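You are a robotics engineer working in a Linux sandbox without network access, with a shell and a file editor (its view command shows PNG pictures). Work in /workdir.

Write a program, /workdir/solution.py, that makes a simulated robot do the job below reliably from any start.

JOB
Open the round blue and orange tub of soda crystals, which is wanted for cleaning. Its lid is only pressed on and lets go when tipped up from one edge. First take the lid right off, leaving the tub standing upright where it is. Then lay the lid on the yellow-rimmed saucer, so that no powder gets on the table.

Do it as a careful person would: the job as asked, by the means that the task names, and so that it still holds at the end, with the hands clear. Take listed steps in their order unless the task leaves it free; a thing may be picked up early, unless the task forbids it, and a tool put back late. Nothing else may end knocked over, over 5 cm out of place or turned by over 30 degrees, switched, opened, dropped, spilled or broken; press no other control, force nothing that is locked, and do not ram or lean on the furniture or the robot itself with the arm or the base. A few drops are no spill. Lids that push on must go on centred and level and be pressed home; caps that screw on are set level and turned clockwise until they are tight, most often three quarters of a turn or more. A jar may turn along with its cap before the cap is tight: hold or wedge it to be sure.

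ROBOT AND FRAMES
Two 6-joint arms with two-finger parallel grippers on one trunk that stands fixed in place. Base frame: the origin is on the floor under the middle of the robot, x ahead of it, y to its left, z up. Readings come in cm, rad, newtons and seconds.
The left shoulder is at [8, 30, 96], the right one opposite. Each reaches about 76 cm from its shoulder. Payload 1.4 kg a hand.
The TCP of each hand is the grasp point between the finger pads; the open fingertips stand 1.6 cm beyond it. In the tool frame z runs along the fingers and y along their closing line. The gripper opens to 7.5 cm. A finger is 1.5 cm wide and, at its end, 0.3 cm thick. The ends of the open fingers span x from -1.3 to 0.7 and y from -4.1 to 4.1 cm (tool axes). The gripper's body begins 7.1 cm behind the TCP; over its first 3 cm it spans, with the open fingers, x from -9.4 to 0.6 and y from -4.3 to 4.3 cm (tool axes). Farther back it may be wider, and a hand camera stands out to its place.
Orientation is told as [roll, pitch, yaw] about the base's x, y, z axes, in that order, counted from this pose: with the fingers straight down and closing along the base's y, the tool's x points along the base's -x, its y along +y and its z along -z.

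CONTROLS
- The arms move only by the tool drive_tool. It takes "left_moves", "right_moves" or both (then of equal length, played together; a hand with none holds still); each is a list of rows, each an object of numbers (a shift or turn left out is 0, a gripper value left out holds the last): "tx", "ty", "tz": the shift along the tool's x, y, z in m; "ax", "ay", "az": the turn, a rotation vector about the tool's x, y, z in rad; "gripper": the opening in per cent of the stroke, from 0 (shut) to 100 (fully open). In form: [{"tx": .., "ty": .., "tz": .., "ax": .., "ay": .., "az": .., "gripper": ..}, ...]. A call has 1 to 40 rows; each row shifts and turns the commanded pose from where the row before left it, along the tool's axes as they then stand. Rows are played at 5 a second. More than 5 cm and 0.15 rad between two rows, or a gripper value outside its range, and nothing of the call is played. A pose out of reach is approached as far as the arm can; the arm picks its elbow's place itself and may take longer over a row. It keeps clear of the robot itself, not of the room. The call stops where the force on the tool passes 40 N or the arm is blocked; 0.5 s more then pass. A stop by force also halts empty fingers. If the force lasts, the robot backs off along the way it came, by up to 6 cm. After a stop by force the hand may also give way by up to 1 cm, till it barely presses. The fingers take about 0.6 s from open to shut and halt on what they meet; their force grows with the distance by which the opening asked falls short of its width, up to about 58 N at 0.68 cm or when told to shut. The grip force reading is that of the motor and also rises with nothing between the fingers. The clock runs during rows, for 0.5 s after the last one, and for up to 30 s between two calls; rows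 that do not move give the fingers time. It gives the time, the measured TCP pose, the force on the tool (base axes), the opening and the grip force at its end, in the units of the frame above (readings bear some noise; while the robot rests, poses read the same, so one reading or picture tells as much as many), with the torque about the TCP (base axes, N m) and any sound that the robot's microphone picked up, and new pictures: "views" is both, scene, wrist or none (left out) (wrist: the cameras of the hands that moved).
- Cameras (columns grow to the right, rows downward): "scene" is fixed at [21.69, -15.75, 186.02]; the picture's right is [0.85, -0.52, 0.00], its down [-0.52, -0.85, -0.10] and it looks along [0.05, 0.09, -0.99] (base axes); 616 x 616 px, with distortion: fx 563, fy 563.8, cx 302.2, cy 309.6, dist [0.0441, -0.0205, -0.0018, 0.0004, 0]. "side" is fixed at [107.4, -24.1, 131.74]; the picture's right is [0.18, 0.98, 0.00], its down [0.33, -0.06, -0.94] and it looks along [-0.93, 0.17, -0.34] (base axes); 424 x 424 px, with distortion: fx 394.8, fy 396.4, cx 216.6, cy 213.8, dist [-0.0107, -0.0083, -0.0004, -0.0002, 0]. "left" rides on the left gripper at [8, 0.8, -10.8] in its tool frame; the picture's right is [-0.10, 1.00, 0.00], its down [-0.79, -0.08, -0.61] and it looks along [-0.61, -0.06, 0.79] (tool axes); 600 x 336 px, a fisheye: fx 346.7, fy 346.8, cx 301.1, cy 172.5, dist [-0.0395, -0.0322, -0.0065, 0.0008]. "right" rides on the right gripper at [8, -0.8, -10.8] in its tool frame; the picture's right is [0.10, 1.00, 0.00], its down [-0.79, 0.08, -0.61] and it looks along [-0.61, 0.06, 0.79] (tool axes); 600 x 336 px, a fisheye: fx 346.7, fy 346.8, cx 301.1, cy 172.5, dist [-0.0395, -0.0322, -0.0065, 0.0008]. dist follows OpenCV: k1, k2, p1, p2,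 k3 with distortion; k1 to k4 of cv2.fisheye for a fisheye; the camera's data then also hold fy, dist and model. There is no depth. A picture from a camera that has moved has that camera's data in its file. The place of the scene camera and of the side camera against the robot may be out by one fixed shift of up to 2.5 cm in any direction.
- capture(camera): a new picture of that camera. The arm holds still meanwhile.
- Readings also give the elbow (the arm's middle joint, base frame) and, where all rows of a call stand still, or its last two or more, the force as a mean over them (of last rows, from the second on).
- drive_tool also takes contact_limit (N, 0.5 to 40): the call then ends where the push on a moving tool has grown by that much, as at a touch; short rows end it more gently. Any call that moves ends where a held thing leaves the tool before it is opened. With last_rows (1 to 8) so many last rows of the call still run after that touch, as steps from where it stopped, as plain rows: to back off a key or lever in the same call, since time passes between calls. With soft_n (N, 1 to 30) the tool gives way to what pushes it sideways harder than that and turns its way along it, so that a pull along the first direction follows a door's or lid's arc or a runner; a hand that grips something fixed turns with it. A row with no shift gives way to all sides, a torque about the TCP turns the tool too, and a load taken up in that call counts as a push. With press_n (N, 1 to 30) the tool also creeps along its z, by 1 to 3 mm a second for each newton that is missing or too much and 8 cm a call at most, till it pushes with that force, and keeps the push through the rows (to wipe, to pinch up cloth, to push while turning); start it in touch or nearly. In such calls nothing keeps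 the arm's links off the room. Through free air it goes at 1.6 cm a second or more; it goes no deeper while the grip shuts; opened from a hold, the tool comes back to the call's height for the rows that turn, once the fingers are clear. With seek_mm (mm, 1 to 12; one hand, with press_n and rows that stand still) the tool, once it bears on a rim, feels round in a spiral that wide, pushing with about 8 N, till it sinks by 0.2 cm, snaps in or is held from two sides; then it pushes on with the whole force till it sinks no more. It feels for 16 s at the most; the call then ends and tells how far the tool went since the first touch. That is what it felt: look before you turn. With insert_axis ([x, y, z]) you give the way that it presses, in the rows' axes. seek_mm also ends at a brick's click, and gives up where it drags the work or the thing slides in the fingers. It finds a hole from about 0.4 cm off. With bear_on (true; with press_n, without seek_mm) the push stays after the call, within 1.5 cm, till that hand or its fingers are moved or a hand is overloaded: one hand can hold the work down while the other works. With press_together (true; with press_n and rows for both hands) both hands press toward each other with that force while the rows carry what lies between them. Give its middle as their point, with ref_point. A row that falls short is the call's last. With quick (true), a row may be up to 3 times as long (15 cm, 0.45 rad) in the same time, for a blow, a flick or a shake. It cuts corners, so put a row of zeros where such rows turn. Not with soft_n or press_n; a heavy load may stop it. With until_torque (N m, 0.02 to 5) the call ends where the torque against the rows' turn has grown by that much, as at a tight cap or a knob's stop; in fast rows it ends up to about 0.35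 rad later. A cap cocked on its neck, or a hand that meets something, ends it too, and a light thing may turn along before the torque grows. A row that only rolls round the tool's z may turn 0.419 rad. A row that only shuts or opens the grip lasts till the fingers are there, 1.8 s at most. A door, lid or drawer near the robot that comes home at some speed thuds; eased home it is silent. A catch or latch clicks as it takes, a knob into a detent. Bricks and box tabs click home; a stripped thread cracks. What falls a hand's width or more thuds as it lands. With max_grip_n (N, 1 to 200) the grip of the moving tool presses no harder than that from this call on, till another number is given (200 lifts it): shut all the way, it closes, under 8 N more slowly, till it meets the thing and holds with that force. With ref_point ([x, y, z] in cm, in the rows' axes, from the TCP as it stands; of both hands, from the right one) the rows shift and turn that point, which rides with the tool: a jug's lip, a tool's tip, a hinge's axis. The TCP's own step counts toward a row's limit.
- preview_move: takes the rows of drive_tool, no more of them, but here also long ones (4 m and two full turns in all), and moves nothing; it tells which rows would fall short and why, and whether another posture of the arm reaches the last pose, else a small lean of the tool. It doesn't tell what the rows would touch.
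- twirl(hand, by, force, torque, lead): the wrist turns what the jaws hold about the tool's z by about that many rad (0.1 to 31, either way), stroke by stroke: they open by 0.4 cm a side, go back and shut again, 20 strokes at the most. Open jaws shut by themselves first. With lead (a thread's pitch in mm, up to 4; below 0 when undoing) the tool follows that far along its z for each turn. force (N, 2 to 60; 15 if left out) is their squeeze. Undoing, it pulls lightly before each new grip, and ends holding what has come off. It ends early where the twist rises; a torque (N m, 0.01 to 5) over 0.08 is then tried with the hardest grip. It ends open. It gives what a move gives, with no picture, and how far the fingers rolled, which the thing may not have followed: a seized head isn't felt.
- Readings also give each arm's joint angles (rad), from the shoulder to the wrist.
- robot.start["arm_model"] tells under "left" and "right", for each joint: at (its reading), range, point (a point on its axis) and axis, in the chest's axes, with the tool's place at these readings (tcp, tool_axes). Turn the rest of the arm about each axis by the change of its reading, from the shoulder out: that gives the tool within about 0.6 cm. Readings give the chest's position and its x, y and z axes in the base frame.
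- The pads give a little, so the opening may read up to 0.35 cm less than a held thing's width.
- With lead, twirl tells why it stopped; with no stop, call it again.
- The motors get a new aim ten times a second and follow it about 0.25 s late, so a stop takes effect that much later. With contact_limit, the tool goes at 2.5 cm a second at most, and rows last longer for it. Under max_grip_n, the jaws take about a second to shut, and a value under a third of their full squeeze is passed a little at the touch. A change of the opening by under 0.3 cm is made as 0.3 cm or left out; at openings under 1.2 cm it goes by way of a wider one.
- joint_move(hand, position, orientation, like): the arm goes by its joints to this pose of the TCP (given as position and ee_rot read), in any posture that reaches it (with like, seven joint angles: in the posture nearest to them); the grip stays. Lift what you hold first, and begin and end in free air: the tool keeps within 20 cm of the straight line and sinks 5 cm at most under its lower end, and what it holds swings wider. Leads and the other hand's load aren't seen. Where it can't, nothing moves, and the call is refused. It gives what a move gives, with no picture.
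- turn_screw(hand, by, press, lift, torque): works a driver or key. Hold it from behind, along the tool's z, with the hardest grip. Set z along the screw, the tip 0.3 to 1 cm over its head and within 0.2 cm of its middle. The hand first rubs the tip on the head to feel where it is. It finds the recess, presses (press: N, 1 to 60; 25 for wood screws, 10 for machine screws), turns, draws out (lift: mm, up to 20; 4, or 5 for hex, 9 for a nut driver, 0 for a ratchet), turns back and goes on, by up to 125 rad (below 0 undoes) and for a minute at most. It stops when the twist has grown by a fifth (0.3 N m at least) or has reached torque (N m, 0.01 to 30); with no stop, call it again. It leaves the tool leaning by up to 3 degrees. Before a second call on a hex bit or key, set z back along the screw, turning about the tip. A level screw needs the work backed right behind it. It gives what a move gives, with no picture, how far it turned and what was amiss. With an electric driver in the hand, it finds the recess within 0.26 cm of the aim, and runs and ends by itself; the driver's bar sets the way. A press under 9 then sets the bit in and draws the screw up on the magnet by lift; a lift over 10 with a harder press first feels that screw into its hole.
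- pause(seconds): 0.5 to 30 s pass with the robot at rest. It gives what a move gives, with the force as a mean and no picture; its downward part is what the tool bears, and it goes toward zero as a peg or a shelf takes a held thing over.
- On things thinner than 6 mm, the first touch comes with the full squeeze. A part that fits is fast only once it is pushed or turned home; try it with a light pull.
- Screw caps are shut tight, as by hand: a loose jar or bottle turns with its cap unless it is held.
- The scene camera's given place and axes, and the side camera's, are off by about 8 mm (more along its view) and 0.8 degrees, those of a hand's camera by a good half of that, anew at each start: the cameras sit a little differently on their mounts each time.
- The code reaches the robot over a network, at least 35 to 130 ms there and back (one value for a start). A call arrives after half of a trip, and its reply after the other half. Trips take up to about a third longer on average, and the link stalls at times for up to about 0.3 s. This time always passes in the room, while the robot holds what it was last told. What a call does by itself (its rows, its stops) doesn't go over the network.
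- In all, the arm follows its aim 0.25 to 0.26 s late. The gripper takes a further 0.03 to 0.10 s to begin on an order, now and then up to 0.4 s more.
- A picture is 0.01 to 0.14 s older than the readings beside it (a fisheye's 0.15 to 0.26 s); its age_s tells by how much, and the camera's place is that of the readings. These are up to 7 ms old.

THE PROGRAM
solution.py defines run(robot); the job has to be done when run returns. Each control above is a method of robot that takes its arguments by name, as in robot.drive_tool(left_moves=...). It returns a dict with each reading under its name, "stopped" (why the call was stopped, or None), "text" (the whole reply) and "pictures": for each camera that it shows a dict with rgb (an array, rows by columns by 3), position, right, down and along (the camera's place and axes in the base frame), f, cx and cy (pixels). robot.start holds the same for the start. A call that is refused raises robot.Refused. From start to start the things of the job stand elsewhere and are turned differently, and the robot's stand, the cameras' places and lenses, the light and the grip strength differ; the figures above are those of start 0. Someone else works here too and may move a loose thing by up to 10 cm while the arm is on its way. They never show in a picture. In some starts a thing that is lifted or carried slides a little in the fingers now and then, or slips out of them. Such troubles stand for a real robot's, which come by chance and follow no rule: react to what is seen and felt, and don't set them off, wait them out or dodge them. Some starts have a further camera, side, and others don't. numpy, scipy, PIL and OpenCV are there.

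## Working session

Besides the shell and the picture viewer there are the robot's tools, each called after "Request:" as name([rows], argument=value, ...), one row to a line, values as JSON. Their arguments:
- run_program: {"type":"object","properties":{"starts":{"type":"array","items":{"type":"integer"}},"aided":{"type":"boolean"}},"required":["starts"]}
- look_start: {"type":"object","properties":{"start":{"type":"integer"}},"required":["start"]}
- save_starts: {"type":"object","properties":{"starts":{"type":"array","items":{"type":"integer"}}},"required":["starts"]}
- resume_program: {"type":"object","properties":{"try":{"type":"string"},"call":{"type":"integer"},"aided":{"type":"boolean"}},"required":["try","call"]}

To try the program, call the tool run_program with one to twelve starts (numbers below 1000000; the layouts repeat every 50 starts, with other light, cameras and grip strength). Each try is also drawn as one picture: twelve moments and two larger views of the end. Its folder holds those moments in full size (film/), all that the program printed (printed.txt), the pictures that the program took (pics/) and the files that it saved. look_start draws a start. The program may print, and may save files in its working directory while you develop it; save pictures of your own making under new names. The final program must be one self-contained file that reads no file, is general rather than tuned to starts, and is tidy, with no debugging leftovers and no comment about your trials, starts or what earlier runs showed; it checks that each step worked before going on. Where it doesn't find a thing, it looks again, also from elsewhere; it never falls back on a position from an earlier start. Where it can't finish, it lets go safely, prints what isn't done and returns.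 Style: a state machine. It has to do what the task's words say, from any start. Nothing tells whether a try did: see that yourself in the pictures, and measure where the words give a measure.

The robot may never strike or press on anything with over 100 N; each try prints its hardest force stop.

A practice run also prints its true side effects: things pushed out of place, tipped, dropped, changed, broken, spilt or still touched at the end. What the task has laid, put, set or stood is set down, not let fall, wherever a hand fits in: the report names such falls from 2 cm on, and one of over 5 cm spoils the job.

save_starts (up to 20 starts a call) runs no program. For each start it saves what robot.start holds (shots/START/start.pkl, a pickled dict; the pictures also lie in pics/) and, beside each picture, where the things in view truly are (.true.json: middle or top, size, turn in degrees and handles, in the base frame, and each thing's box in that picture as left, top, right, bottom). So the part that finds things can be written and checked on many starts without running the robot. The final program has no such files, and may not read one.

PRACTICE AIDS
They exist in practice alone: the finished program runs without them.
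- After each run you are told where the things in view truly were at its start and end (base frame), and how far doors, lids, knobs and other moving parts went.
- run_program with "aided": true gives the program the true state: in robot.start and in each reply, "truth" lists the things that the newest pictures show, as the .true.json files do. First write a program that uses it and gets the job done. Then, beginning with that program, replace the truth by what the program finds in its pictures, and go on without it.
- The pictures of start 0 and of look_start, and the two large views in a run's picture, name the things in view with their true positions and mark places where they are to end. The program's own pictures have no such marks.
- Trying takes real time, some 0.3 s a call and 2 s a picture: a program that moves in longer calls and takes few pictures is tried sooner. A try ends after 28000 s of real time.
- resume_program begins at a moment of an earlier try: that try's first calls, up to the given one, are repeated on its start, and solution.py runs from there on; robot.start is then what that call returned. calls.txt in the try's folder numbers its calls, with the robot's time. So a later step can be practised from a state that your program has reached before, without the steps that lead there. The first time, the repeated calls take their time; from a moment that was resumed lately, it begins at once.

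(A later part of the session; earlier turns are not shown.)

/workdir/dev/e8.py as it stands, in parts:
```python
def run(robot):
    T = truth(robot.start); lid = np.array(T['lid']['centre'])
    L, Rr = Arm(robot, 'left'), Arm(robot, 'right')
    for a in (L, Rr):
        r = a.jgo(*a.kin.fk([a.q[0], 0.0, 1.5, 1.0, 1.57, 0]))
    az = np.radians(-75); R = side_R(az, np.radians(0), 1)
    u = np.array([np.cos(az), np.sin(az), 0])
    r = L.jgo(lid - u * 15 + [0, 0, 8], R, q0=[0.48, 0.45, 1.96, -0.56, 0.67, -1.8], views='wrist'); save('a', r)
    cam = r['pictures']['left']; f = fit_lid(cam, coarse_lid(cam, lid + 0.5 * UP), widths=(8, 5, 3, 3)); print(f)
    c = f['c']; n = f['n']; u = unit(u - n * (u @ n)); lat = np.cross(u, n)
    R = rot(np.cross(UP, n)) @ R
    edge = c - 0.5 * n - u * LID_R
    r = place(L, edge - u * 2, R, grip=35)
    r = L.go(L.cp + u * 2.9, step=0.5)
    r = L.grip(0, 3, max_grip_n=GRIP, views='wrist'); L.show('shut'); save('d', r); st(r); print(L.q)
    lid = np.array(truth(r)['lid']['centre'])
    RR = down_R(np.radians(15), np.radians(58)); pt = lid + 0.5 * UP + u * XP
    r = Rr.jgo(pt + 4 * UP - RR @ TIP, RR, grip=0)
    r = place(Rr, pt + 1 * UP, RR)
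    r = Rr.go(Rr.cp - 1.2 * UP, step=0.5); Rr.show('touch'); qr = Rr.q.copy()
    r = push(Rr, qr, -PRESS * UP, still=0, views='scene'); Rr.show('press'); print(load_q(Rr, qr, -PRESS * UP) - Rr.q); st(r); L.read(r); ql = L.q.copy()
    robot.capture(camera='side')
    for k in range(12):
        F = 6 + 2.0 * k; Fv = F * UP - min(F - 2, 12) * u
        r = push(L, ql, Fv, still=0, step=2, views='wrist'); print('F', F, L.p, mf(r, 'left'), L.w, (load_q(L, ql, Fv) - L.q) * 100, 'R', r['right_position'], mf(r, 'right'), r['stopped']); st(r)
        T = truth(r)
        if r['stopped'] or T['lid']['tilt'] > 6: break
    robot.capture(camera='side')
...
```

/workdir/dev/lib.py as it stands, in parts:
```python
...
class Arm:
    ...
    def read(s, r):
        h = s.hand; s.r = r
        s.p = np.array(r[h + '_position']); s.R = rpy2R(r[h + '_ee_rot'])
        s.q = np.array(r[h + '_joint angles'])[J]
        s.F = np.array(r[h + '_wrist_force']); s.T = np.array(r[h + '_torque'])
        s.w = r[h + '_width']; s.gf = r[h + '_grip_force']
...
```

View /workdir/v/a.png

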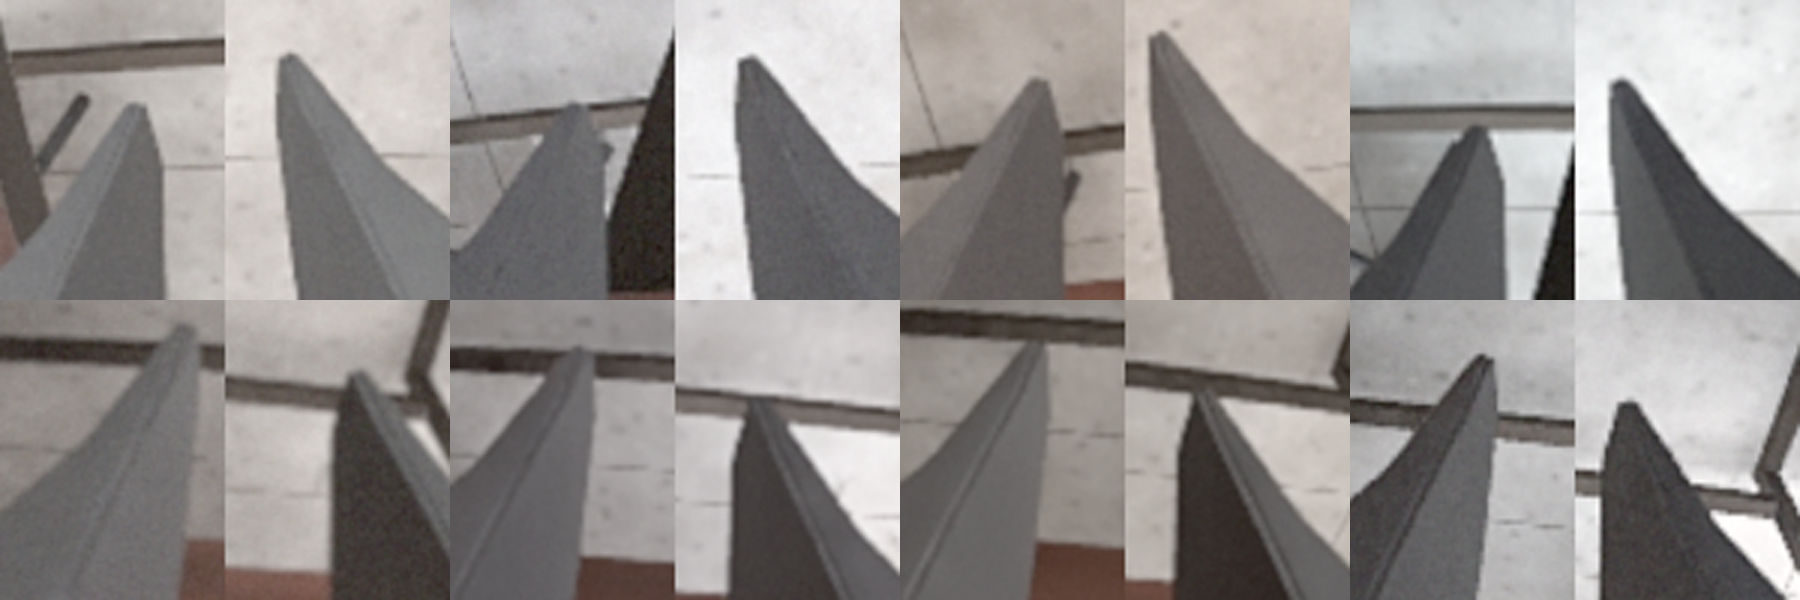

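```bash
cd /workdir; mkdir -p src; cat > src/a_head.py <<'E'
"""Open the tub of soda crystals and lay its lid on the saucer.

The tub is wider than a gripper opens, and a hand on the lid only holds the lid shut. So
both hands clamp the tub's wall between their fingertips, and one of them opens its jaws
under the lid's skirt: the lower finger stays on the wall while the upper one tips the lid
up. One hand then pinches the rim of the loose lid, carries it over and lays it down.

Lengths are in cm, angles in rad, forces in N.
"""
from dataclasses import dataclass

import cv2
import numpy as np
from scipy.ndimage import map_coordinates
from scipy.optimize import least_squares
from scipy.spatial.transform import Rotation

# The things. Heights on the tub count from the top of its lid.
LID_RADIUS, LID_HEIGHT, LID_PRINT_RADIUS = 5.9, 1.0, 5.0
TUB_HEIGHT, TUB_TOP_RADIUS, TUB_FOOT_RADIUS = 11.1, 5.5, 4.95
LABEL_TOP, LABEL_BOTTOM = 1.65, 10.8
SAUCER_RADIUS, SAUCER_HEIGHT = 7.0, 1.9

# The robot.
HANDS = ("left", "right")
JOINTS = [0, 1, 3, 4, 5, 6]
STIFFNESS = np.array([80.0, 80.0, 80.0, 15.0, 15.0, 15.0])  # N m / rad
STROKE = 7.5
TIP = np.array([0.2, 0.0, 1.3])  # middle of the fingers' ends, tool axes
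FINGERS_DOWN = np.diag([-1.0, 1.0, -1.0])
UP = np.array([0.0, 0.0, 1.0])


# ---------------------------------------------------------------- geometry

def unit(v):
    v = np.asarray(v, float)
    return v / np.linalg.norm(v, axis=-1, keepdims=True)


def turn(vector):
    return cv2.Rodrigues(np.asarray(vector, float))[0]


def turn_vector(matrix):
    return Rotation.from_matrix(matrix).as_rotvec()


def heading(azimuth):
    return np.array([np.cos(azimuth), np.sin(azimuth), 0.0])


def azimuth_of(v):
    return np.arctan2(v[1], v[0])


def flat_distance(a, b):
    return float(np.hypot(a[0] - b[0], a[1] - b[1]))


def spokes(normal, count):
    """Unit vectors all round the given normal."""
    a = unit(np.cross([0.0, 1.0, 0.0], normal))
    t = np.linspace(0, 2 * np.pi, count, endpoint=False)
    return np.outer(np.cos(t), a) + np.outer(np.sin(t), np.cross(normal, a))


def side_grip(azimuth, dip, side):
    """Tool axes with the fingers one above the other, dipping below the horizontal."""
    z = heading(azimuth) * np.cos(dip) - UP * np.sin(dip)
    y = side * unit(UP - z * z[2])
    return np.column_stack([np.cross(y, z), y, z])


def wall_radius(depth):
    """The tub's radius this far under the top of its lid."""
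    return np.interp(depth, [0.4, TUB_HEIGHT], [TUB_TOP_RADIUS, TUB_FOOT_RADIUS])


E
cat > src/b_vis.py <<'E'
# ---------------------------------------------------------------- seeing

class Picture:
    """A picture with its camera model; `hidden` marks pixels covered by the own fingers."""

    def __init__(self, data):
        self.rgb = np.asarray(data["rgb"], np.float32)
        self.position = np.array(data["position"], float)
        self.axes = np.array([data["right"], data["down"], data["along"]], float)
        self.focal = np.array([data["f"], data.get("fy", data["f"])])
        self.centre = np.array([data["cx"], data["cy"]])
        self.dist = np.r_[data.get("dist", []), np.zeros(5)]
        self.fisheye = data.get("model") == "fisheye"
        self.hidden = np.zeros(self.rgb.shape[:2], np.uint8)

    def project(self, points):
        x, y, z = np.moveaxis((np.asarray(points) - self.position) @ self.axes.T, -1, 0)
        d = self.dist
        if self.fisheye:
            r = np.hypot(x, y) + 1e-9
            t = np.minimum(np.arctan2(r, z), 1.2)
            k = t * np.polyval([d[3], d[2], d[1], d[0], 1.0], t * t) / r
            u, v = x * k, y * k
        else:
            x, y = (np.clip(a / np.maximum(z, 1e-3), -1.2, 1.2) for a in (x, y))
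            r2 = x * x + y * y
            k = np.polyval([d[4], d[1], d[0], 1.0], r2)
            u = x * k + 2 * d[2] * x * y + d[3] * (r2 + 2 * x * x)
            v = y * k + d[2] * (r2 + 2 * y * y) + 2 * d[3] * x * y
        return np.stack([u, v], -1) * self.focal + self.centre

    def shows(self, pixels):
        height, width = self.hidden.shape
        inside = np.all((pixels > 2) & (pixels < [width - 3, height - 3]), axis=-1)
        return inside & (sample(self.hidden, pixels, 0) == 0)

    def channel(self, weights, blur=0.7):
        return cv2.GaussianBlur(self.rgb @ np.float32(weights), (0, 0), blur)


YELLOW, RED, GREEN, REDDISH = (0, 1, -1), (1, 0, 0), (0, 1, 0), (1.5, -1, -0.5)


def sample(image, pixels, order=1):
    return map_coordinates(image, [pixels[..., 1], pixels[..., 0]], order=order, mode="nearest")


@dataclass
class Disc:
    """A bright disc with a yellowish rim, as it appears on a level plane."""
    centre: np.ndarray
    radius: float
    score: float
    band: float  # how far the rim's colour reaches inward: high on the lid, nil on the saucer
    eye: np.ndarray

    def placed(self, radius):
        """Where its middle is if it really has this radius."""
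        return self.eye + (self.centre - self.eye) * radius / self.radius


def find_discs(picture, height, cell=0.25):
    """The discs in a picture, best first, from a plan view of the plane at this height."""
    xs, ys = np.arange(15, 105, cell), np.arange(-60, 60, cell)
    grid = np.stack(np.meshgrid(xs, ys, [height]), -1)[:, :, 0]
    pixels = picture.project(grid)
    seen = picture.shows(pixels).astype(np.float32)
    green, yellow = (sample(picture.channel(c), pixels) for c in (GREEN, YELLOW))
    darkest = sample(cv2.GaussianBlur(picture.rgb.min(2), (0, 0), 1.5), pixels)
    white = np.percentile(darkest[seen > 0], 99.7) if seen.any() else 255.0
    bright = np.clip((darkest - 0.72 * white) / (0.18 * white + 1), 0, 1) * seen
    gy, gx = np.gradient(green)
    soft = seen / (np.hypot(gx, gy) + 3)
    ridge = np.clip((yellow - cv2.GaussianBlur(yellow, (0, 0), 4)) / 8, -1, 1) * seen
    size = int(8.5 / cell)
    ox, oy = np.meshgrid(*[np.arange(-size, size + 1) * cell] * 2)
    rho = np.hypot(ox, oy) + 1e-6

    def spread(image, kernel, total):
        return cv2.filter2D(np.float32(image), -1, np.float32(kernel / total.sum()),
                            borderType=cv2.BORDER_CONSTANT)

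    radii = np.arange(5.0, 8.0, 0.125)
    middle = spread(bright, rho < 3.8, rho < 3.8)
    scores = []
    for radius in radii:
        ring, rim = (np.exp(-((rho - r) / cell) ** 2) for r in (radius, radius - 0.25))
        edge = -spread(gx * soft, ring * ox / rho, ring) - spread(gy * soft, ring * oy / rho, ring)
        scores.append((edge + 0.6 * spread(ridge, rim, rim)) * (0.3 + 0.7 * middle))
    scores = np.array(scores)
    best, discs = scores.max(0), []
    while best.max() > 0.42 and len(discs) < 4:
        row, col = np.unravel_index(best.argmax(), best.shape)
        centre, radius = grid[row, col], radii[scores[:, row, col].argmax()]
        rings = centre + spokes(UP, 48) * radius * np.array([0.4, 0.6, 0.89, 0.92])[:, None, None]
        tint = np.median(sample(picture.channel(YELLOW), picture.project(rings)), axis=1)
        discs.append(Disc(centre, radius, best.max(), tint[2:].mean() - tint[:2].mean(),
                          picture.position))
        best[np.linalg.norm(grid - centre, axis=-1) < 8] = 0
    return discs


@dataclass
class Fit:
    """A round thing: the middle of its top, its axis, and how much of its outline was found."""
    top: np.ndarray
    normal: np.ndarray
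    found: int
    share: float


def circle_edge(centre, radius, normal, keep, inward, colour):
    """An outline: points, tangents, the way to the side with more of `colour`, and the colour."""
    rays = spokes(normal, len(keep))
    inner = inward[0] * -rays + inward[1] * normal
    return centre + radius * rays, np.cross(normal, rays), inner, keep, colour


def upright_edges(eye, top, normal, depths, radii, colour, sign):
    """The two sides of a standing round body as seen from `eye`."""
    away = eye - top - normal * ((eye - top) @ normal)
    cosine = np.clip(radii / np.linalg.norm(away), 0, 0.99)[:, None]
    across = np.cross(normal, unit(away))
    edges = []
    for side in (1, -1):
        rays = cosine * unit(away) + side * np.sqrt(1 - cosine ** 2) * across
        points = top - np.outer(depths, normal) + radii[:, None] * rays
        edges.append((points, np.tile(normal, (len(depths), 1)), -sign * rays,
                      np.ones(len(depths), bool), colour))
    return edges


def lid_outline(eye, top, normal):
    facing, above = spokes(normal, 90) @ (eye - top), (eye - top) @ normal
    near, far = facing > LID_RADIUS + 1, facing < LID_RADIUS - 1
    upper = far & (above > 1.2) | near & (above < 0.2)
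    depths = np.linspace(0.3, 0.8, 4)
    return [circle_edge(top - LID_HEIGHT * normal, LID_RADIUS, normal, near, (0, 1), YELLOW),
            circle_edge(top - 0.04 * normal, LID_RADIUS - 0.04, normal, upper, (0, -1), YELLOW),
            circle_edge(top, LID_PRINT_RADIUS, normal, np.full(90, above > 4), (-1, 0), YELLOW),
            *upright_edges(eye, top, normal, depths, np.full(4, LID_RADIUS), YELLOW, 1)]


def body_outline(eye, top, normal):
    facing, above = spokes(normal, 90) @ (eye - top), (eye - top) @ normal
    near = facing > LID_RADIUS + 1.5
    depths = np.linspace(2.2 + 0.08 * max(above, 0), 9.8, 22)
    return [circle_edge(top - LABEL_TOP * normal, wall_radius(LABEL_TOP), normal,
                        near & (above < 0.45 * facing - 3), (0, 1), RED),
            circle_edge(top - LABEL_BOTTOM * normal, wall_radius(LABEL_BOTTOM), normal, near,
                        (0, -1), RED),
            *upright_edges(eye, top, normal, depths, wall_radius(depths), REDDISH, -1)]


def tub_outline(eye, top, normal):
    return lid_outline(eye, top, normal) + body_outline(eye, top, normal)


def saucer_outline(eye, top, normal):
    return [circle_edge(top, SAUCER_RADIUS, normal, np.ones(90, bool), (1, 0), GREEN)]


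def fit_outline(picture, outline, top, normal=UP, reach=(10, 6, 3, 3), lean=0.06):
    """Pull a model's outline on to the picture's edges, searching `reach` pixels per round."""
    images = {c: picture.channel(c) for c in (YELLOW, RED, GREEN, REDDISH)}
    tilts = spokes(normal, 4)[:2]
    state = np.r_[top, 0.0, 0.0]

    def edges(x):
        return outline(picture.position, x[:3], unit(normal + x[3:] @ tilts))

    for span in reach:
        steps = np.arange(-span - 1.5, span + 1.51, 0.5)
        normals, hits, usable, visible = [], [], [], 0
        for points, tangents, inward, keep, colour in edges(state):
            pixels = picture.project(points)
            along = unit(picture.project(points + 0.02 * tangents) - pixels + 1e-9)
            out = along[:, ::-1] * [1, -1]
            inner = picture.project(points + 0.02 * inward) - pixels
            out *= np.where((out * inner).sum(1) > 0, -1, 1)[:, None]
            profile = sample(images[colour], pixels[:, None] + out[:, None] * steps[:, None])
            drop, offsets = profile[:, :-4] - profile[:, 4:], steps[2:-2]
            at = (drop * (1 - 0.4 * np.abs(offsets) / span))[:, 1:-1].argmax(1) + 1
            before, peak, after = (drop[np.arange(len(at)), at + k] for k in (-1, 0, 1))
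            fine = np.clip(0.25 * (before - after) / np.minimum(before - 2 * peak + after, -1e-6),
                           -0.5, 0.5)
            hit = pixels + out * (offsets[at] + fine)[:, None]
            keep = keep & picture.shows(pixels)
            visible += keep.sum()
            normals.append(out)
            hits.append(hit)
            usable.append(keep & picture.shows(hit) & (peak > 10))
        usable = np.concatenate(usable)
        if usable.sum() < 15:
            return Fit(state[:3], normal, 0, 0.0)
        normals, hits = np.vstack(normals)[usable], np.vstack(hits)[usable]

        def misfit(x):
            points = np.vstack([edge[0] for edge in edges(x)])[usable]
            return np.r_[((picture.project(points) - hits) * normals).sum(1), x[3:] / lean]

        result = least_squares(misfit, state, loss="cauchy", f_scale=max(0.7, span / 4),
                               x_scale=[1, 1, 1, 0.1, 0.1], max_nfev=12)
        state = result.x
    found = int((np.abs(result.fun[:-2]) < 1.5).sum())
    return Fit(state[:3], unit(normal + state[3:] @ tilts), found, found / visible)


E
cat > dev/t4.py <<'E'
for f in ('a_head','b_vis'): exec(open(f'src/{f}.py').read())
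import pickle,json,time
np.set_printoptions(precision=1,suppress=True)
for i in range(36):
    s=pickle.load(open(f'shots/{i}/start.pkl','rb'))
    t={x['name']:x for x in json.load(open(f'shots/{i}/pics/000_scene.true.json'))['things']}
    t0=time.time(); P=Picture(s['pictures']['scene']); D=find_discs(P,95.0)
    o=[]
    for d in D:
        a=d.placed(5.9)-t['lid']['centre']-0.5*UP; b=d.placed(7)-t['saucer']['centre']-1.0*UP
        k,e=('L',a) if np.linalg.norm(a)<np.linalg.norm(b) else ('S',b)
        if np.linalg.norm(e[:2])>5: k='?'
        o.append(f'{k} sc {d.score:.2f} band {d.band:4.0f} {e}')
    print(i,' | '.join(sorted(o)))
print(time.time()-t0)
E
python3 dev/t4.py
```

```text
0 L sc 1.41 band   42 [-0.5  0.2  2.1] | S sc 1.44 band    7 [-0.5  0.2  2.8]
1 L sc 1.32 band   43 [ 0.3  0.3 -1.4] | S sc 1.36 band    7 [-0.7  0.8  1.1]
2 L sc 1.30 band   69 [ 1.  -0.3  0.4] | S sc 1.33 band    4 [1.7 0.5 2.8]
3 ? sc 0.55 band   -0 [ -5.3  33.  -12.7] | L sc 1.43 band   53 [-0.3 -1.9 -1.4] | S sc 1.34 band    5 [-1.6 -1.4  1.2]
4 L sc 1.40 band   75 [ 0.5 -1.2  0.4] | S sc 1.40 band    7 [ 0.7 -1.   1.1]
5 ? sc 0.43 band    2 [-16.5  45.1 -29.8] | L sc 1.44 band   73 [-0.4 -0.1  0.6] | S sc 1.43 band    8 [-0.6 -0.1  2.8]
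6 L sc 1.34 band   84 [ 1.  -0.1  1.6] | S sc 1.44 band    6 [-0.4 -0.2  3. ]
7 L sc 1.36 band   54 [ 0.4  0.2 -1.4] | S sc 1.26 band    2 [-0.3  0.5 -0.5]
8 L sc 1.26 band   28 [ 1.6 -0.7 -1.3] | S sc 1.39 band    7 [ 0.3 -0.8  2.8]
9 L sc 1.12 band   18 [1.  0.1 0.5] | S sc 1.30 band    7 [0.  0.1 4.5]
10 L sc 1.30 band   39 [ 1.1 -1.3  0.6] | S sc 1.11 band    3 [ 0.4 -0.5  4.5]
11 L sc 1.42 band   32 [ 1.6  0.5 -1.2] | S sc 1.38 band   10 [ 0.2 -0.   1. ]
12 L sc 1.12 band   23 [ 1.1  0.4 -1.4] | S sc 0.77 band    3 [-0.3  1.1  2.9]
13 L sc 1.35 band   58 [ 0.3 -0.3 -1.5] | S sc 1.31 band    7 [-0.7 -0.1  1.3]
14 L sc 1.44 band   65 [-1.2  0.9 -1.3] | S sc 1.36 band    6 [-2.1  0.3  1. ]
15 L sc 1.25 band   46 [ 2.3 -0.1 -0. ] | S sc 1.23 band    2 [0.7 0.4 1.4]
16 L sc 1.29 band   64 [ 1.4 -1.1 -1.5] | S sc 1.20 band    2 [ 1.1 -0.2 -0.4]
17 L sc 1.17 band   32 [ 0.1 -0.9 -1.2] | S sc 1.41 band    8 [-0.9 -0.6  1. ]
18 L sc 1.43 band   74 [ 0.4 -0.3 -1.4] | S sc 1.39 band    7 [ 0.6 -0.7 -0.6]
19 L sc 1.32 band   19 [ 0.9 -2.7  0.6] | S sc 1.25 band    4 [ 0.  -3.5  2.8]
20 L sc 1.35 band   83 [ 0.3 -2.   0.5] | S sc 1.39 band   11 [ 0.  -1.9  1.1]
21 L sc 1.47 band   52 [ 1.4 -1.1  0.1] | S sc 1.38 band    5 [ 0.3 -0.6  1.3]
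22 L sc 1.31 band   64 [0.7 0.3 0.1] | S sc 1.36 band    8 [-0.5  0.5  2.9]
23 L sc 1.36 band   33 [ 1.3 -1.2  0.5] | S sc 1.40 band   10 [ 0.5 -0.9  2.8]
24 L sc 1.36 band   87 [ 0.1 -0.  -1.3] | S sc 1.32 band   10 [-0.5 -0.1  1. ]
25 L sc 1.36 band   48 [1.1 0.2 0.5] | S sc 1.37 band   10 [ 0.1 -0.6  2.8]
26 L sc 1.21 band   94 [-0.4 -2.2  0.5] | S sc 1.22 band    2 [-0.5 -2.3  2.8]
27 L sc 1.44 band   46 [ 2.2 -0.1  2.3] | S sc 1.39 band    7 [ 0.6 -0.7  6.2]
28 L sc 1.35 band   59 [ 0.4 -0.4 -1.3] | S sc 1.38 band    3 [ 0.  -0.2 -0.8]
29 L sc 1.31 band   96 [ 1.  -1.1 -1.3] | S sc 1.12 band    4 [ 1.3 -0.1  1.1]
30 L sc 1.40 band   67 [ 0.  -0.7 -1.5] | S sc 1.33 band    6 [-1.1  0.1 -0.5]
31 L sc 0.96 band   39 [0.8 1.2 0.8] | S sc 1.42 band    9 [1.2 1.7 2.7]
32 L sc 1.29 band   61 [-0.4 -0.8  0.1] | S sc 1.36 band    6 [-2.1 -1.   2.9]
33 L sc 1.47 band   43 [ 0.5  0.3 -1.4] | S sc 1.45 band    8 [-0.4  0.6  1.2]
34 L sc 1.12 band   16 [0.4 0.3 1.5] | S sc 1.23 band    6 [-0.9 -0.4  4.5]
35 L sc 1.34 band   24 [-0.4  0.6  2.1] | S sc 1.07 band    1 [-0.8  0.5  4.5]
1.1612319946289062
```

```bash
cd /workdir && ls . dev src runs && cat src/a_head.py src/b_vis.py
```

```text
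.:
dev
mont.py
pics
runs
sheet.py
shots
solution.py
src
start0
tab.py
v

dev:
e1.py
e2.py
e3.py
e4.py
e5.py
e6.py
e7.py
e8.py
e9.py
lib.py
t1.py
t2.py
t3.py
t4.py
vis.py

runs:
003_start7
004_start7
005_start7
006_start7
007_start7
008_start7
009_start7
010_start7
011_start7
012_start7
013_start7
014_start7

src:
a_head.py
b_vis.py
"""Open the tub of soda crystals and lay its lid on the saucer.

The tub is wider than a gripper opens, and a hand on the lid only holds the lid shut. So
both hands clamp the tub's wall between their fingertips, and one of them opens its jaws
under the lid's skirt: the lower finger stays on the wall while the upper one tips the lid
up. One hand then pinches the rim of the loose lid, carries it over and lays it down.

Lengths are in cm, angles in rad, forces in N.
"""
from dataclasses import dataclass

import cv2
import numpy as np
from scipy.ndimage import map_coordinates
from scipy.optimize import least_squares
from scipy.spatial.transform import Rotation

# The things. Heights on the tub count from the top of its lid.
LID_RADIUS, LID_HEIGHT, LID_PRINT_RADIUS = 5.9, 1.0, 5.0
TUB_HEIGHT, TUB_TOP_RADIUS, TUB_FOOT_RADIUS = 11.1, 5.5, 4.95
LABEL_TOP, LABEL_BOTTOM = 1.65, 10.8
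SAUCER_RADIUS, SAUCER_HEIGHT = 7.0, 1.9

# The robot.
HANDS = ("left", "right")
JOINTS = [0, 1, 3, 4, 5, 6]
STIFFNESS = np.array([80.0, 80.0, 80.0, 15.0, 15.0, 15.0])  # N m / rad
STROKE = 7.5
TIP = np.array([0.2, 0.0, 1.3])  # middle of the fingers' ends, tool axes
FINGERS_DOWN = np.diag([-1.0, 1.0, -1.0])
UP = np.array([0.0, 0.0, 1.0])


# ---------------------------------------------------------------- geometry

def unit(v):
    v = np.asarray(v, float)
    return v / np.linalg.norm(v, axis=-1, keepdims=True)


def turn(vector):
    return cv2.Rodrigues(np.asarray(vector, float))[0]


def turn_vector(matrix):
    return Rotation.from_matrix(matrix).as_rotvec()


def heading(azimuth):
    return np.array([np.cos(azimuth), np.sin(azimuth), 0.0])


def azimuth_of(v):
    return np.arctan2(v[1], v[0])


def flat_distance(a, b):
    return float(np.hypot(a[0] - b[0], a[1] - b[1]))


def spokes(normal, count):
    """Unit vectors all round the given normal."""
    a = unit(np.cross([0.0, 1.0, 0.0], normal))
    t = np.linspace(0, 2 * np.pi, count, endpoint=False)
    return np.outer(np.cos(t), a) + np.outer(np.sin(t), np.cross(normal, a))


def side_grip(azimuth, dip, side):
    """Tool axes with the fingers one above the other, dipping below the horizontal."""
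    z = heading(azimuth) * np.cos(dip) - UP * np.sin(dip)
    y = side * unit(UP - z * z[2])
    return np.column_stack([np.cross(y, z), y, z])


def wall_radius(depth):
    """The tub's radius this far under the top of its lid."""
    return np.interp(depth, [0.4, TUB_HEIGHT], [TUB_TOP_RADIUS, TUB_FOOT_RADIUS])


# ---------------------------------------------------------------- seeing

class Picture:
    """A picture with its camera model; `hidden` marks pixels covered by the own fingers."""

    def __init__(self, data):
        self.rgb = np.asarray(data["rgb"], np.float32)
        self.position = np.array(data["position"], float)
        self.axes = np.array([data["right"], data["down"], data["along"]], float)
        self.focal = np.array([data["f"], data.get("fy", data["f"])])
        self.centre = np.array([data["cx"], data["cy"]])
        self.dist = np.r_[data.get("dist", []), np.zeros(5)]
        self.fisheye = data.get("model") == "fisheye"
        self.hidden = np.zeros(self.rgb.shape[:2], np.uint8)

    def project(self, points):
        x, y, z = np.moveaxis((np.asarray(points) - self.position) @ self.axes.T, -1, 0)
        d = self.dist
        if self.fisheye:
            r = np.hypot(x, y) + 1e-9
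            t = np.minimum(np.arctan2(r, z), 1.2)
            k = t * np.polyval([d[3], d[2], d[1], d[0], 1.0], t * t) / r
            u, v = x * k, y * k
        else:
            x, y = (np.clip(a / np.maximum(z, 1e-3), -1.2, 1.2) for a in (x, y))
            r2 = x * x + y * y
            k = np.polyval([d[4], d[1], d[0], 1.0], r2)
            u = x * k + 2 * d[2] * x * y + d[3] * (r2 + 2 * x * x)
            v = y * k + d[2] * (r2 + 2 * y * y) + 2 * d[3] * x * y
        return np.stack([u, v], -1) * self.focal + self.centre

    def shows(self, pixels):
        height, width = self.hidden.shape
        inside = np.all((pixels > 2) & (pixels < [width - 3, height - 3]), axis=-1)
        return inside & (sample(self.hidden, pixels, 0) == 0)

    def channel(self, weights, blur=0.7):
        return cv2.GaussianBlur(self.rgb @ np.float32(weights), (0, 0), blur)


YELLOW, RED, GREEN, REDDISH = (0, 1, -1), (1, 0, 0), (0, 1, 0), (1.5, -1, -0.5)


def sample(image, pixels, order=1):
    return map_coordinates(image, [pixels[..., 1], pixels[..., 0]], order=order, mode="nearest")


@dataclass
class Disc:
    """A bright disc with a yellowish rim, as it appears on a level plane."""
    centre: np.ndarray
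    radius: float
    score: float
    band: float  # how far the rim's colour reaches inward: high on the lid, nil on the saucer
    eye: np.ndarray

    def placed(self, radius):
        """Where its middle is if it really has this radius."""
        return self.eye + (self.centre - self.eye) * radius / self.radius


def find_discs(picture, height, cell=0.25):
    """The discs in a picture, best first, from a plan view of the plane at this height."""
    xs, ys = np.arange(15, 105, cell), np.arange(-60, 60, cell)
    grid = np.stack(np.meshgrid(xs, ys, [height]), -1)[:, :, 0]
    pixels = picture.project(grid)
    seen = picture.shows(pixels).astype(np.float32)
    green, yellow = (sample(picture.channel(c), pixels) for c in (GREEN, YELLOW))
    darkest = sample(cv2.GaussianBlur(picture.rgb.min(2), (0, 0), 1.5), pixels)
    white = np.percentile(darkest[seen > 0], 99.7) if seen.any() else 255.0
    bright = np.clip((darkest - 0.72 * white) / (0.18 * white + 1), 0, 1) * seen
    gy, gx = np.gradient(green)
    soft = seen / (np.hypot(gx, gy) + 3)
    ridge = np.clip((yellow - cv2.GaussianBlur(yellow, (0, 0), 4)) / 8, -1, 1) * seen
    size = int(8.5 / cell)
    ox, oy = np.meshgrid(*[np.arange(-size, size + 1) * cell] * 2)
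    rho = np.hypot(ox, oy) + 1e-6

    def spread(image, kernel, total):
        return cv2.filter2D(np.float32(image), -1, np.float32(kernel / total.sum()),
                            borderType=cv2.BORDER_CONSTANT)

    radii = np.arange(5.0, 8.0, 0.125)
    middle = spread(bright, rho < 3.8, rho < 3.8)
    scores = []
    for radius in radii:
        ring, rim = (np.exp(-((rho - r) / cell) ** 2) for r in (radius, radius - 0.25))
        edge = -spread(gx * soft, ring * ox / rho, ring) - spread(gy * soft, ring * oy / rho, ring)
        scores.append((edge + 0.6 * spread(ridge, rim, rim)) * (0.3 + 0.7 * middle))
    scores = np.array(scores)
    best, discs = scores.max(0), []
    while best.max() > 0.42 and len(discs) < 4:
        row, col = np.unravel_index(best.argmax(), best.shape)
        centre, radius = grid[row, col], radii[scores[:, row, col].argmax()]
        rings = centre + spokes(UP, 48) * radius * np.array([0.4, 0.6, 0.89, 0.92])[:, None, None]
        tint = np.median(sample(picture.channel(YELLOW), picture.project(rings)), axis=1)
        discs.append(Disc(centre, radius, best.max(), tint[2:].mean() - tint[:2].mean(),
                          picture.position))
        best[np.linalg.norm(grid - centre, axis=-1) < 8] = 0
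    return discs


@dataclass
class Fit:
    """A round thing: the middle of its top, its axis, and how much of its outline was found."""
    top: np.ndarray
    normal: np.ndarray
    found: int
    share: float


def circle_edge(centre, radius, normal, keep, inward, colour):
    """An outline: points, tangents, the way to the side with more of `colour`, and the colour."""
    rays = spokes(normal, len(keep))
    inner = inward[0] * -rays + inward[1] * normal
    return centre + radius * rays, np.cross(normal, rays), inner, keep, colour


def upright_edges(eye, top, normal, depths, radii, colour, sign):
    """The two sides of a standing round body as seen from `eye`."""
    away = eye - top - normal * ((eye - top) @ normal)
    cosine = np.clip(radii / np.linalg.norm(away), 0, 0.99)[:, None]
    across = np.cross(normal, unit(away))
    edges = []
    for side in (1, -1):
        rays = cosine * unit(away) + side * np.sqrt(1 - cosine ** 2) * across
        points = top - np.outer(depths, normal) + radii[:, None] * rays
        edges.append((points, np.tile(normal, (len(depths), 1)), -sign * rays,
                      np.ones(len(depths), bool), colour))
    return edges


def lid_outline(eye, top, normal):
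    facing, above = spokes(normal, 90) @ (eye - top), (eye - top) @ normal
    near, far = facing > LID_RADIUS + 1, facing < LID_RADIUS - 1
    upper = far & (above > 1.2) | near & (above < 0.2)
    depths = np.linspace(0.3, 0.8, 4)
    return [circle_edge(top - LID_HEIGHT * normal, LID_RADIUS, normal, near, (0, 1), YELLOW),
            circle_edge(top - 0.04 * normal, LID_RADIUS - 0.04, normal, upper, (0, -1), YELLOW),
            circle_edge(top, LID_PRINT_RADIUS, normal, np.full(90, above > 4), (-1, 0), YELLOW),
            *upright_edges(eye, top, normal, depths, np.full(4, LID_RADIUS), YELLOW, 1)]


def body_outline(eye, top, normal):
    facing, above = spokes(normal, 90) @ (eye - top), (eye - top) @ normal
    near = facing > LID_RADIUS + 1.5
    depths = np.linspace(2.2 + 0.08 * max(above, 0), 9.8, 22)
    return [circle_edge(top - LABEL_TOP * normal, wall_radius(LABEL_TOP), normal,
                        near & (above < 0.45 * facing - 3), (0, 1), RED),
            circle_edge(top - LABEL_BOTTOM * normal, wall_radius(LABEL_BOTTOM), normal, near,
                        (0, -1), RED),
            *upright_edges(eye, top, normal, depths, wall_radius(depths), REDDISH, -1)]


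def tub_outline(eye, top, normal):
    return lid_outline(eye, top, normal) + body_outline(eye, top, normal)


def saucer_outline(eye, top, normal):
    return [circle_edge(top, SAUCER_RADIUS, normal, np.ones(90, bool), (1, 0), GREEN)]


def fit_outline(picture, outline, top, normal=UP, reach=(10, 6, 3, 3), lean=0.06):
    """Pull a model's outline on to the picture's edges, searching `reach` pixels per round."""
    images = {c: picture.channel(c) for c in (YELLOW, RED, GREEN, REDDISH)}
    tilts = spokes(normal, 4)[:2]
    state = np.r_[top, 0.0, 0.0]

    def edges(x):
        return outline(picture.position, x[:3], unit(normal + x[3:] @ tilts))

    for span in reach:
        steps = np.arange(-span - 1.5, span + 1.51, 0.5)
        normals, hits, usable, visible = [], [], [], 0
        for points, tangents, inward, keep, colour in edges(state):
            pixels = picture.project(points)
            along = unit(picture.project(points + 0.02 * tangents) - pixels + 1e-9)
            out = along[:, ::-1] * [1, -1]
            inner = picture.project(points + 0.02 * inward) - pixels
            out *= np.where((out * inner).sum(1) > 0, -1, 1)[:, None]
            profile = sample(images[colour], pixels[:, None] + out[:, None] * steps[:, None])
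            drop, offsets = profile[:, :-4] - profile[:, 4:], steps[2:-2]
            at = (drop * (1 - 0.4 * np.abs(offsets) / span))[:, 1:-1].argmax(1) + 1
            before, peak, after = (drop[np.arange(len(at)), at + k] for k in (-1, 0, 1))
            fine = np.clip(0.25 * (before - after) / np.minimum(before - 2 * peak + after, -1e-6),
                           -0.5, 0.5)
            hit = pixels + out * (offsets[at] + fine)[:, None]
            keep = keep & picture.shows(pixels)
            visible += keep.sum()
            normals.append(out)
            hits.append(hit)
            usable.append(keep & picture.shows(hit) & (peak > 10))
        usable = np.concatenate(usable)
        if usable.sum() < 15:
            return Fit(state[:3], normal, 0, 0.0)
        normals, hits = np.vstack(normals)[usable], np.vstack(hits)[usable]

        def misfit(x):
            points = np.vstack([edge[0] for edge in edges(x)])[usable]
            return np.r_[((picture.project(points) - hits) * normals).sum(1), x[3:] / lean]

        result = least_squares(misfit, state, loss="cauchy", f_scale=max(0.7, span / 4),
                               x_scale=[1, 1, 1, 0.1, 0.1], max_nfev=12)
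        state = result.x
    found = int((np.abs(result.fun[:-2]) < 1.5).sum())
    return Fit(state[:3], unit(normal + state[3:] @ tilts), found, found / visible)
```

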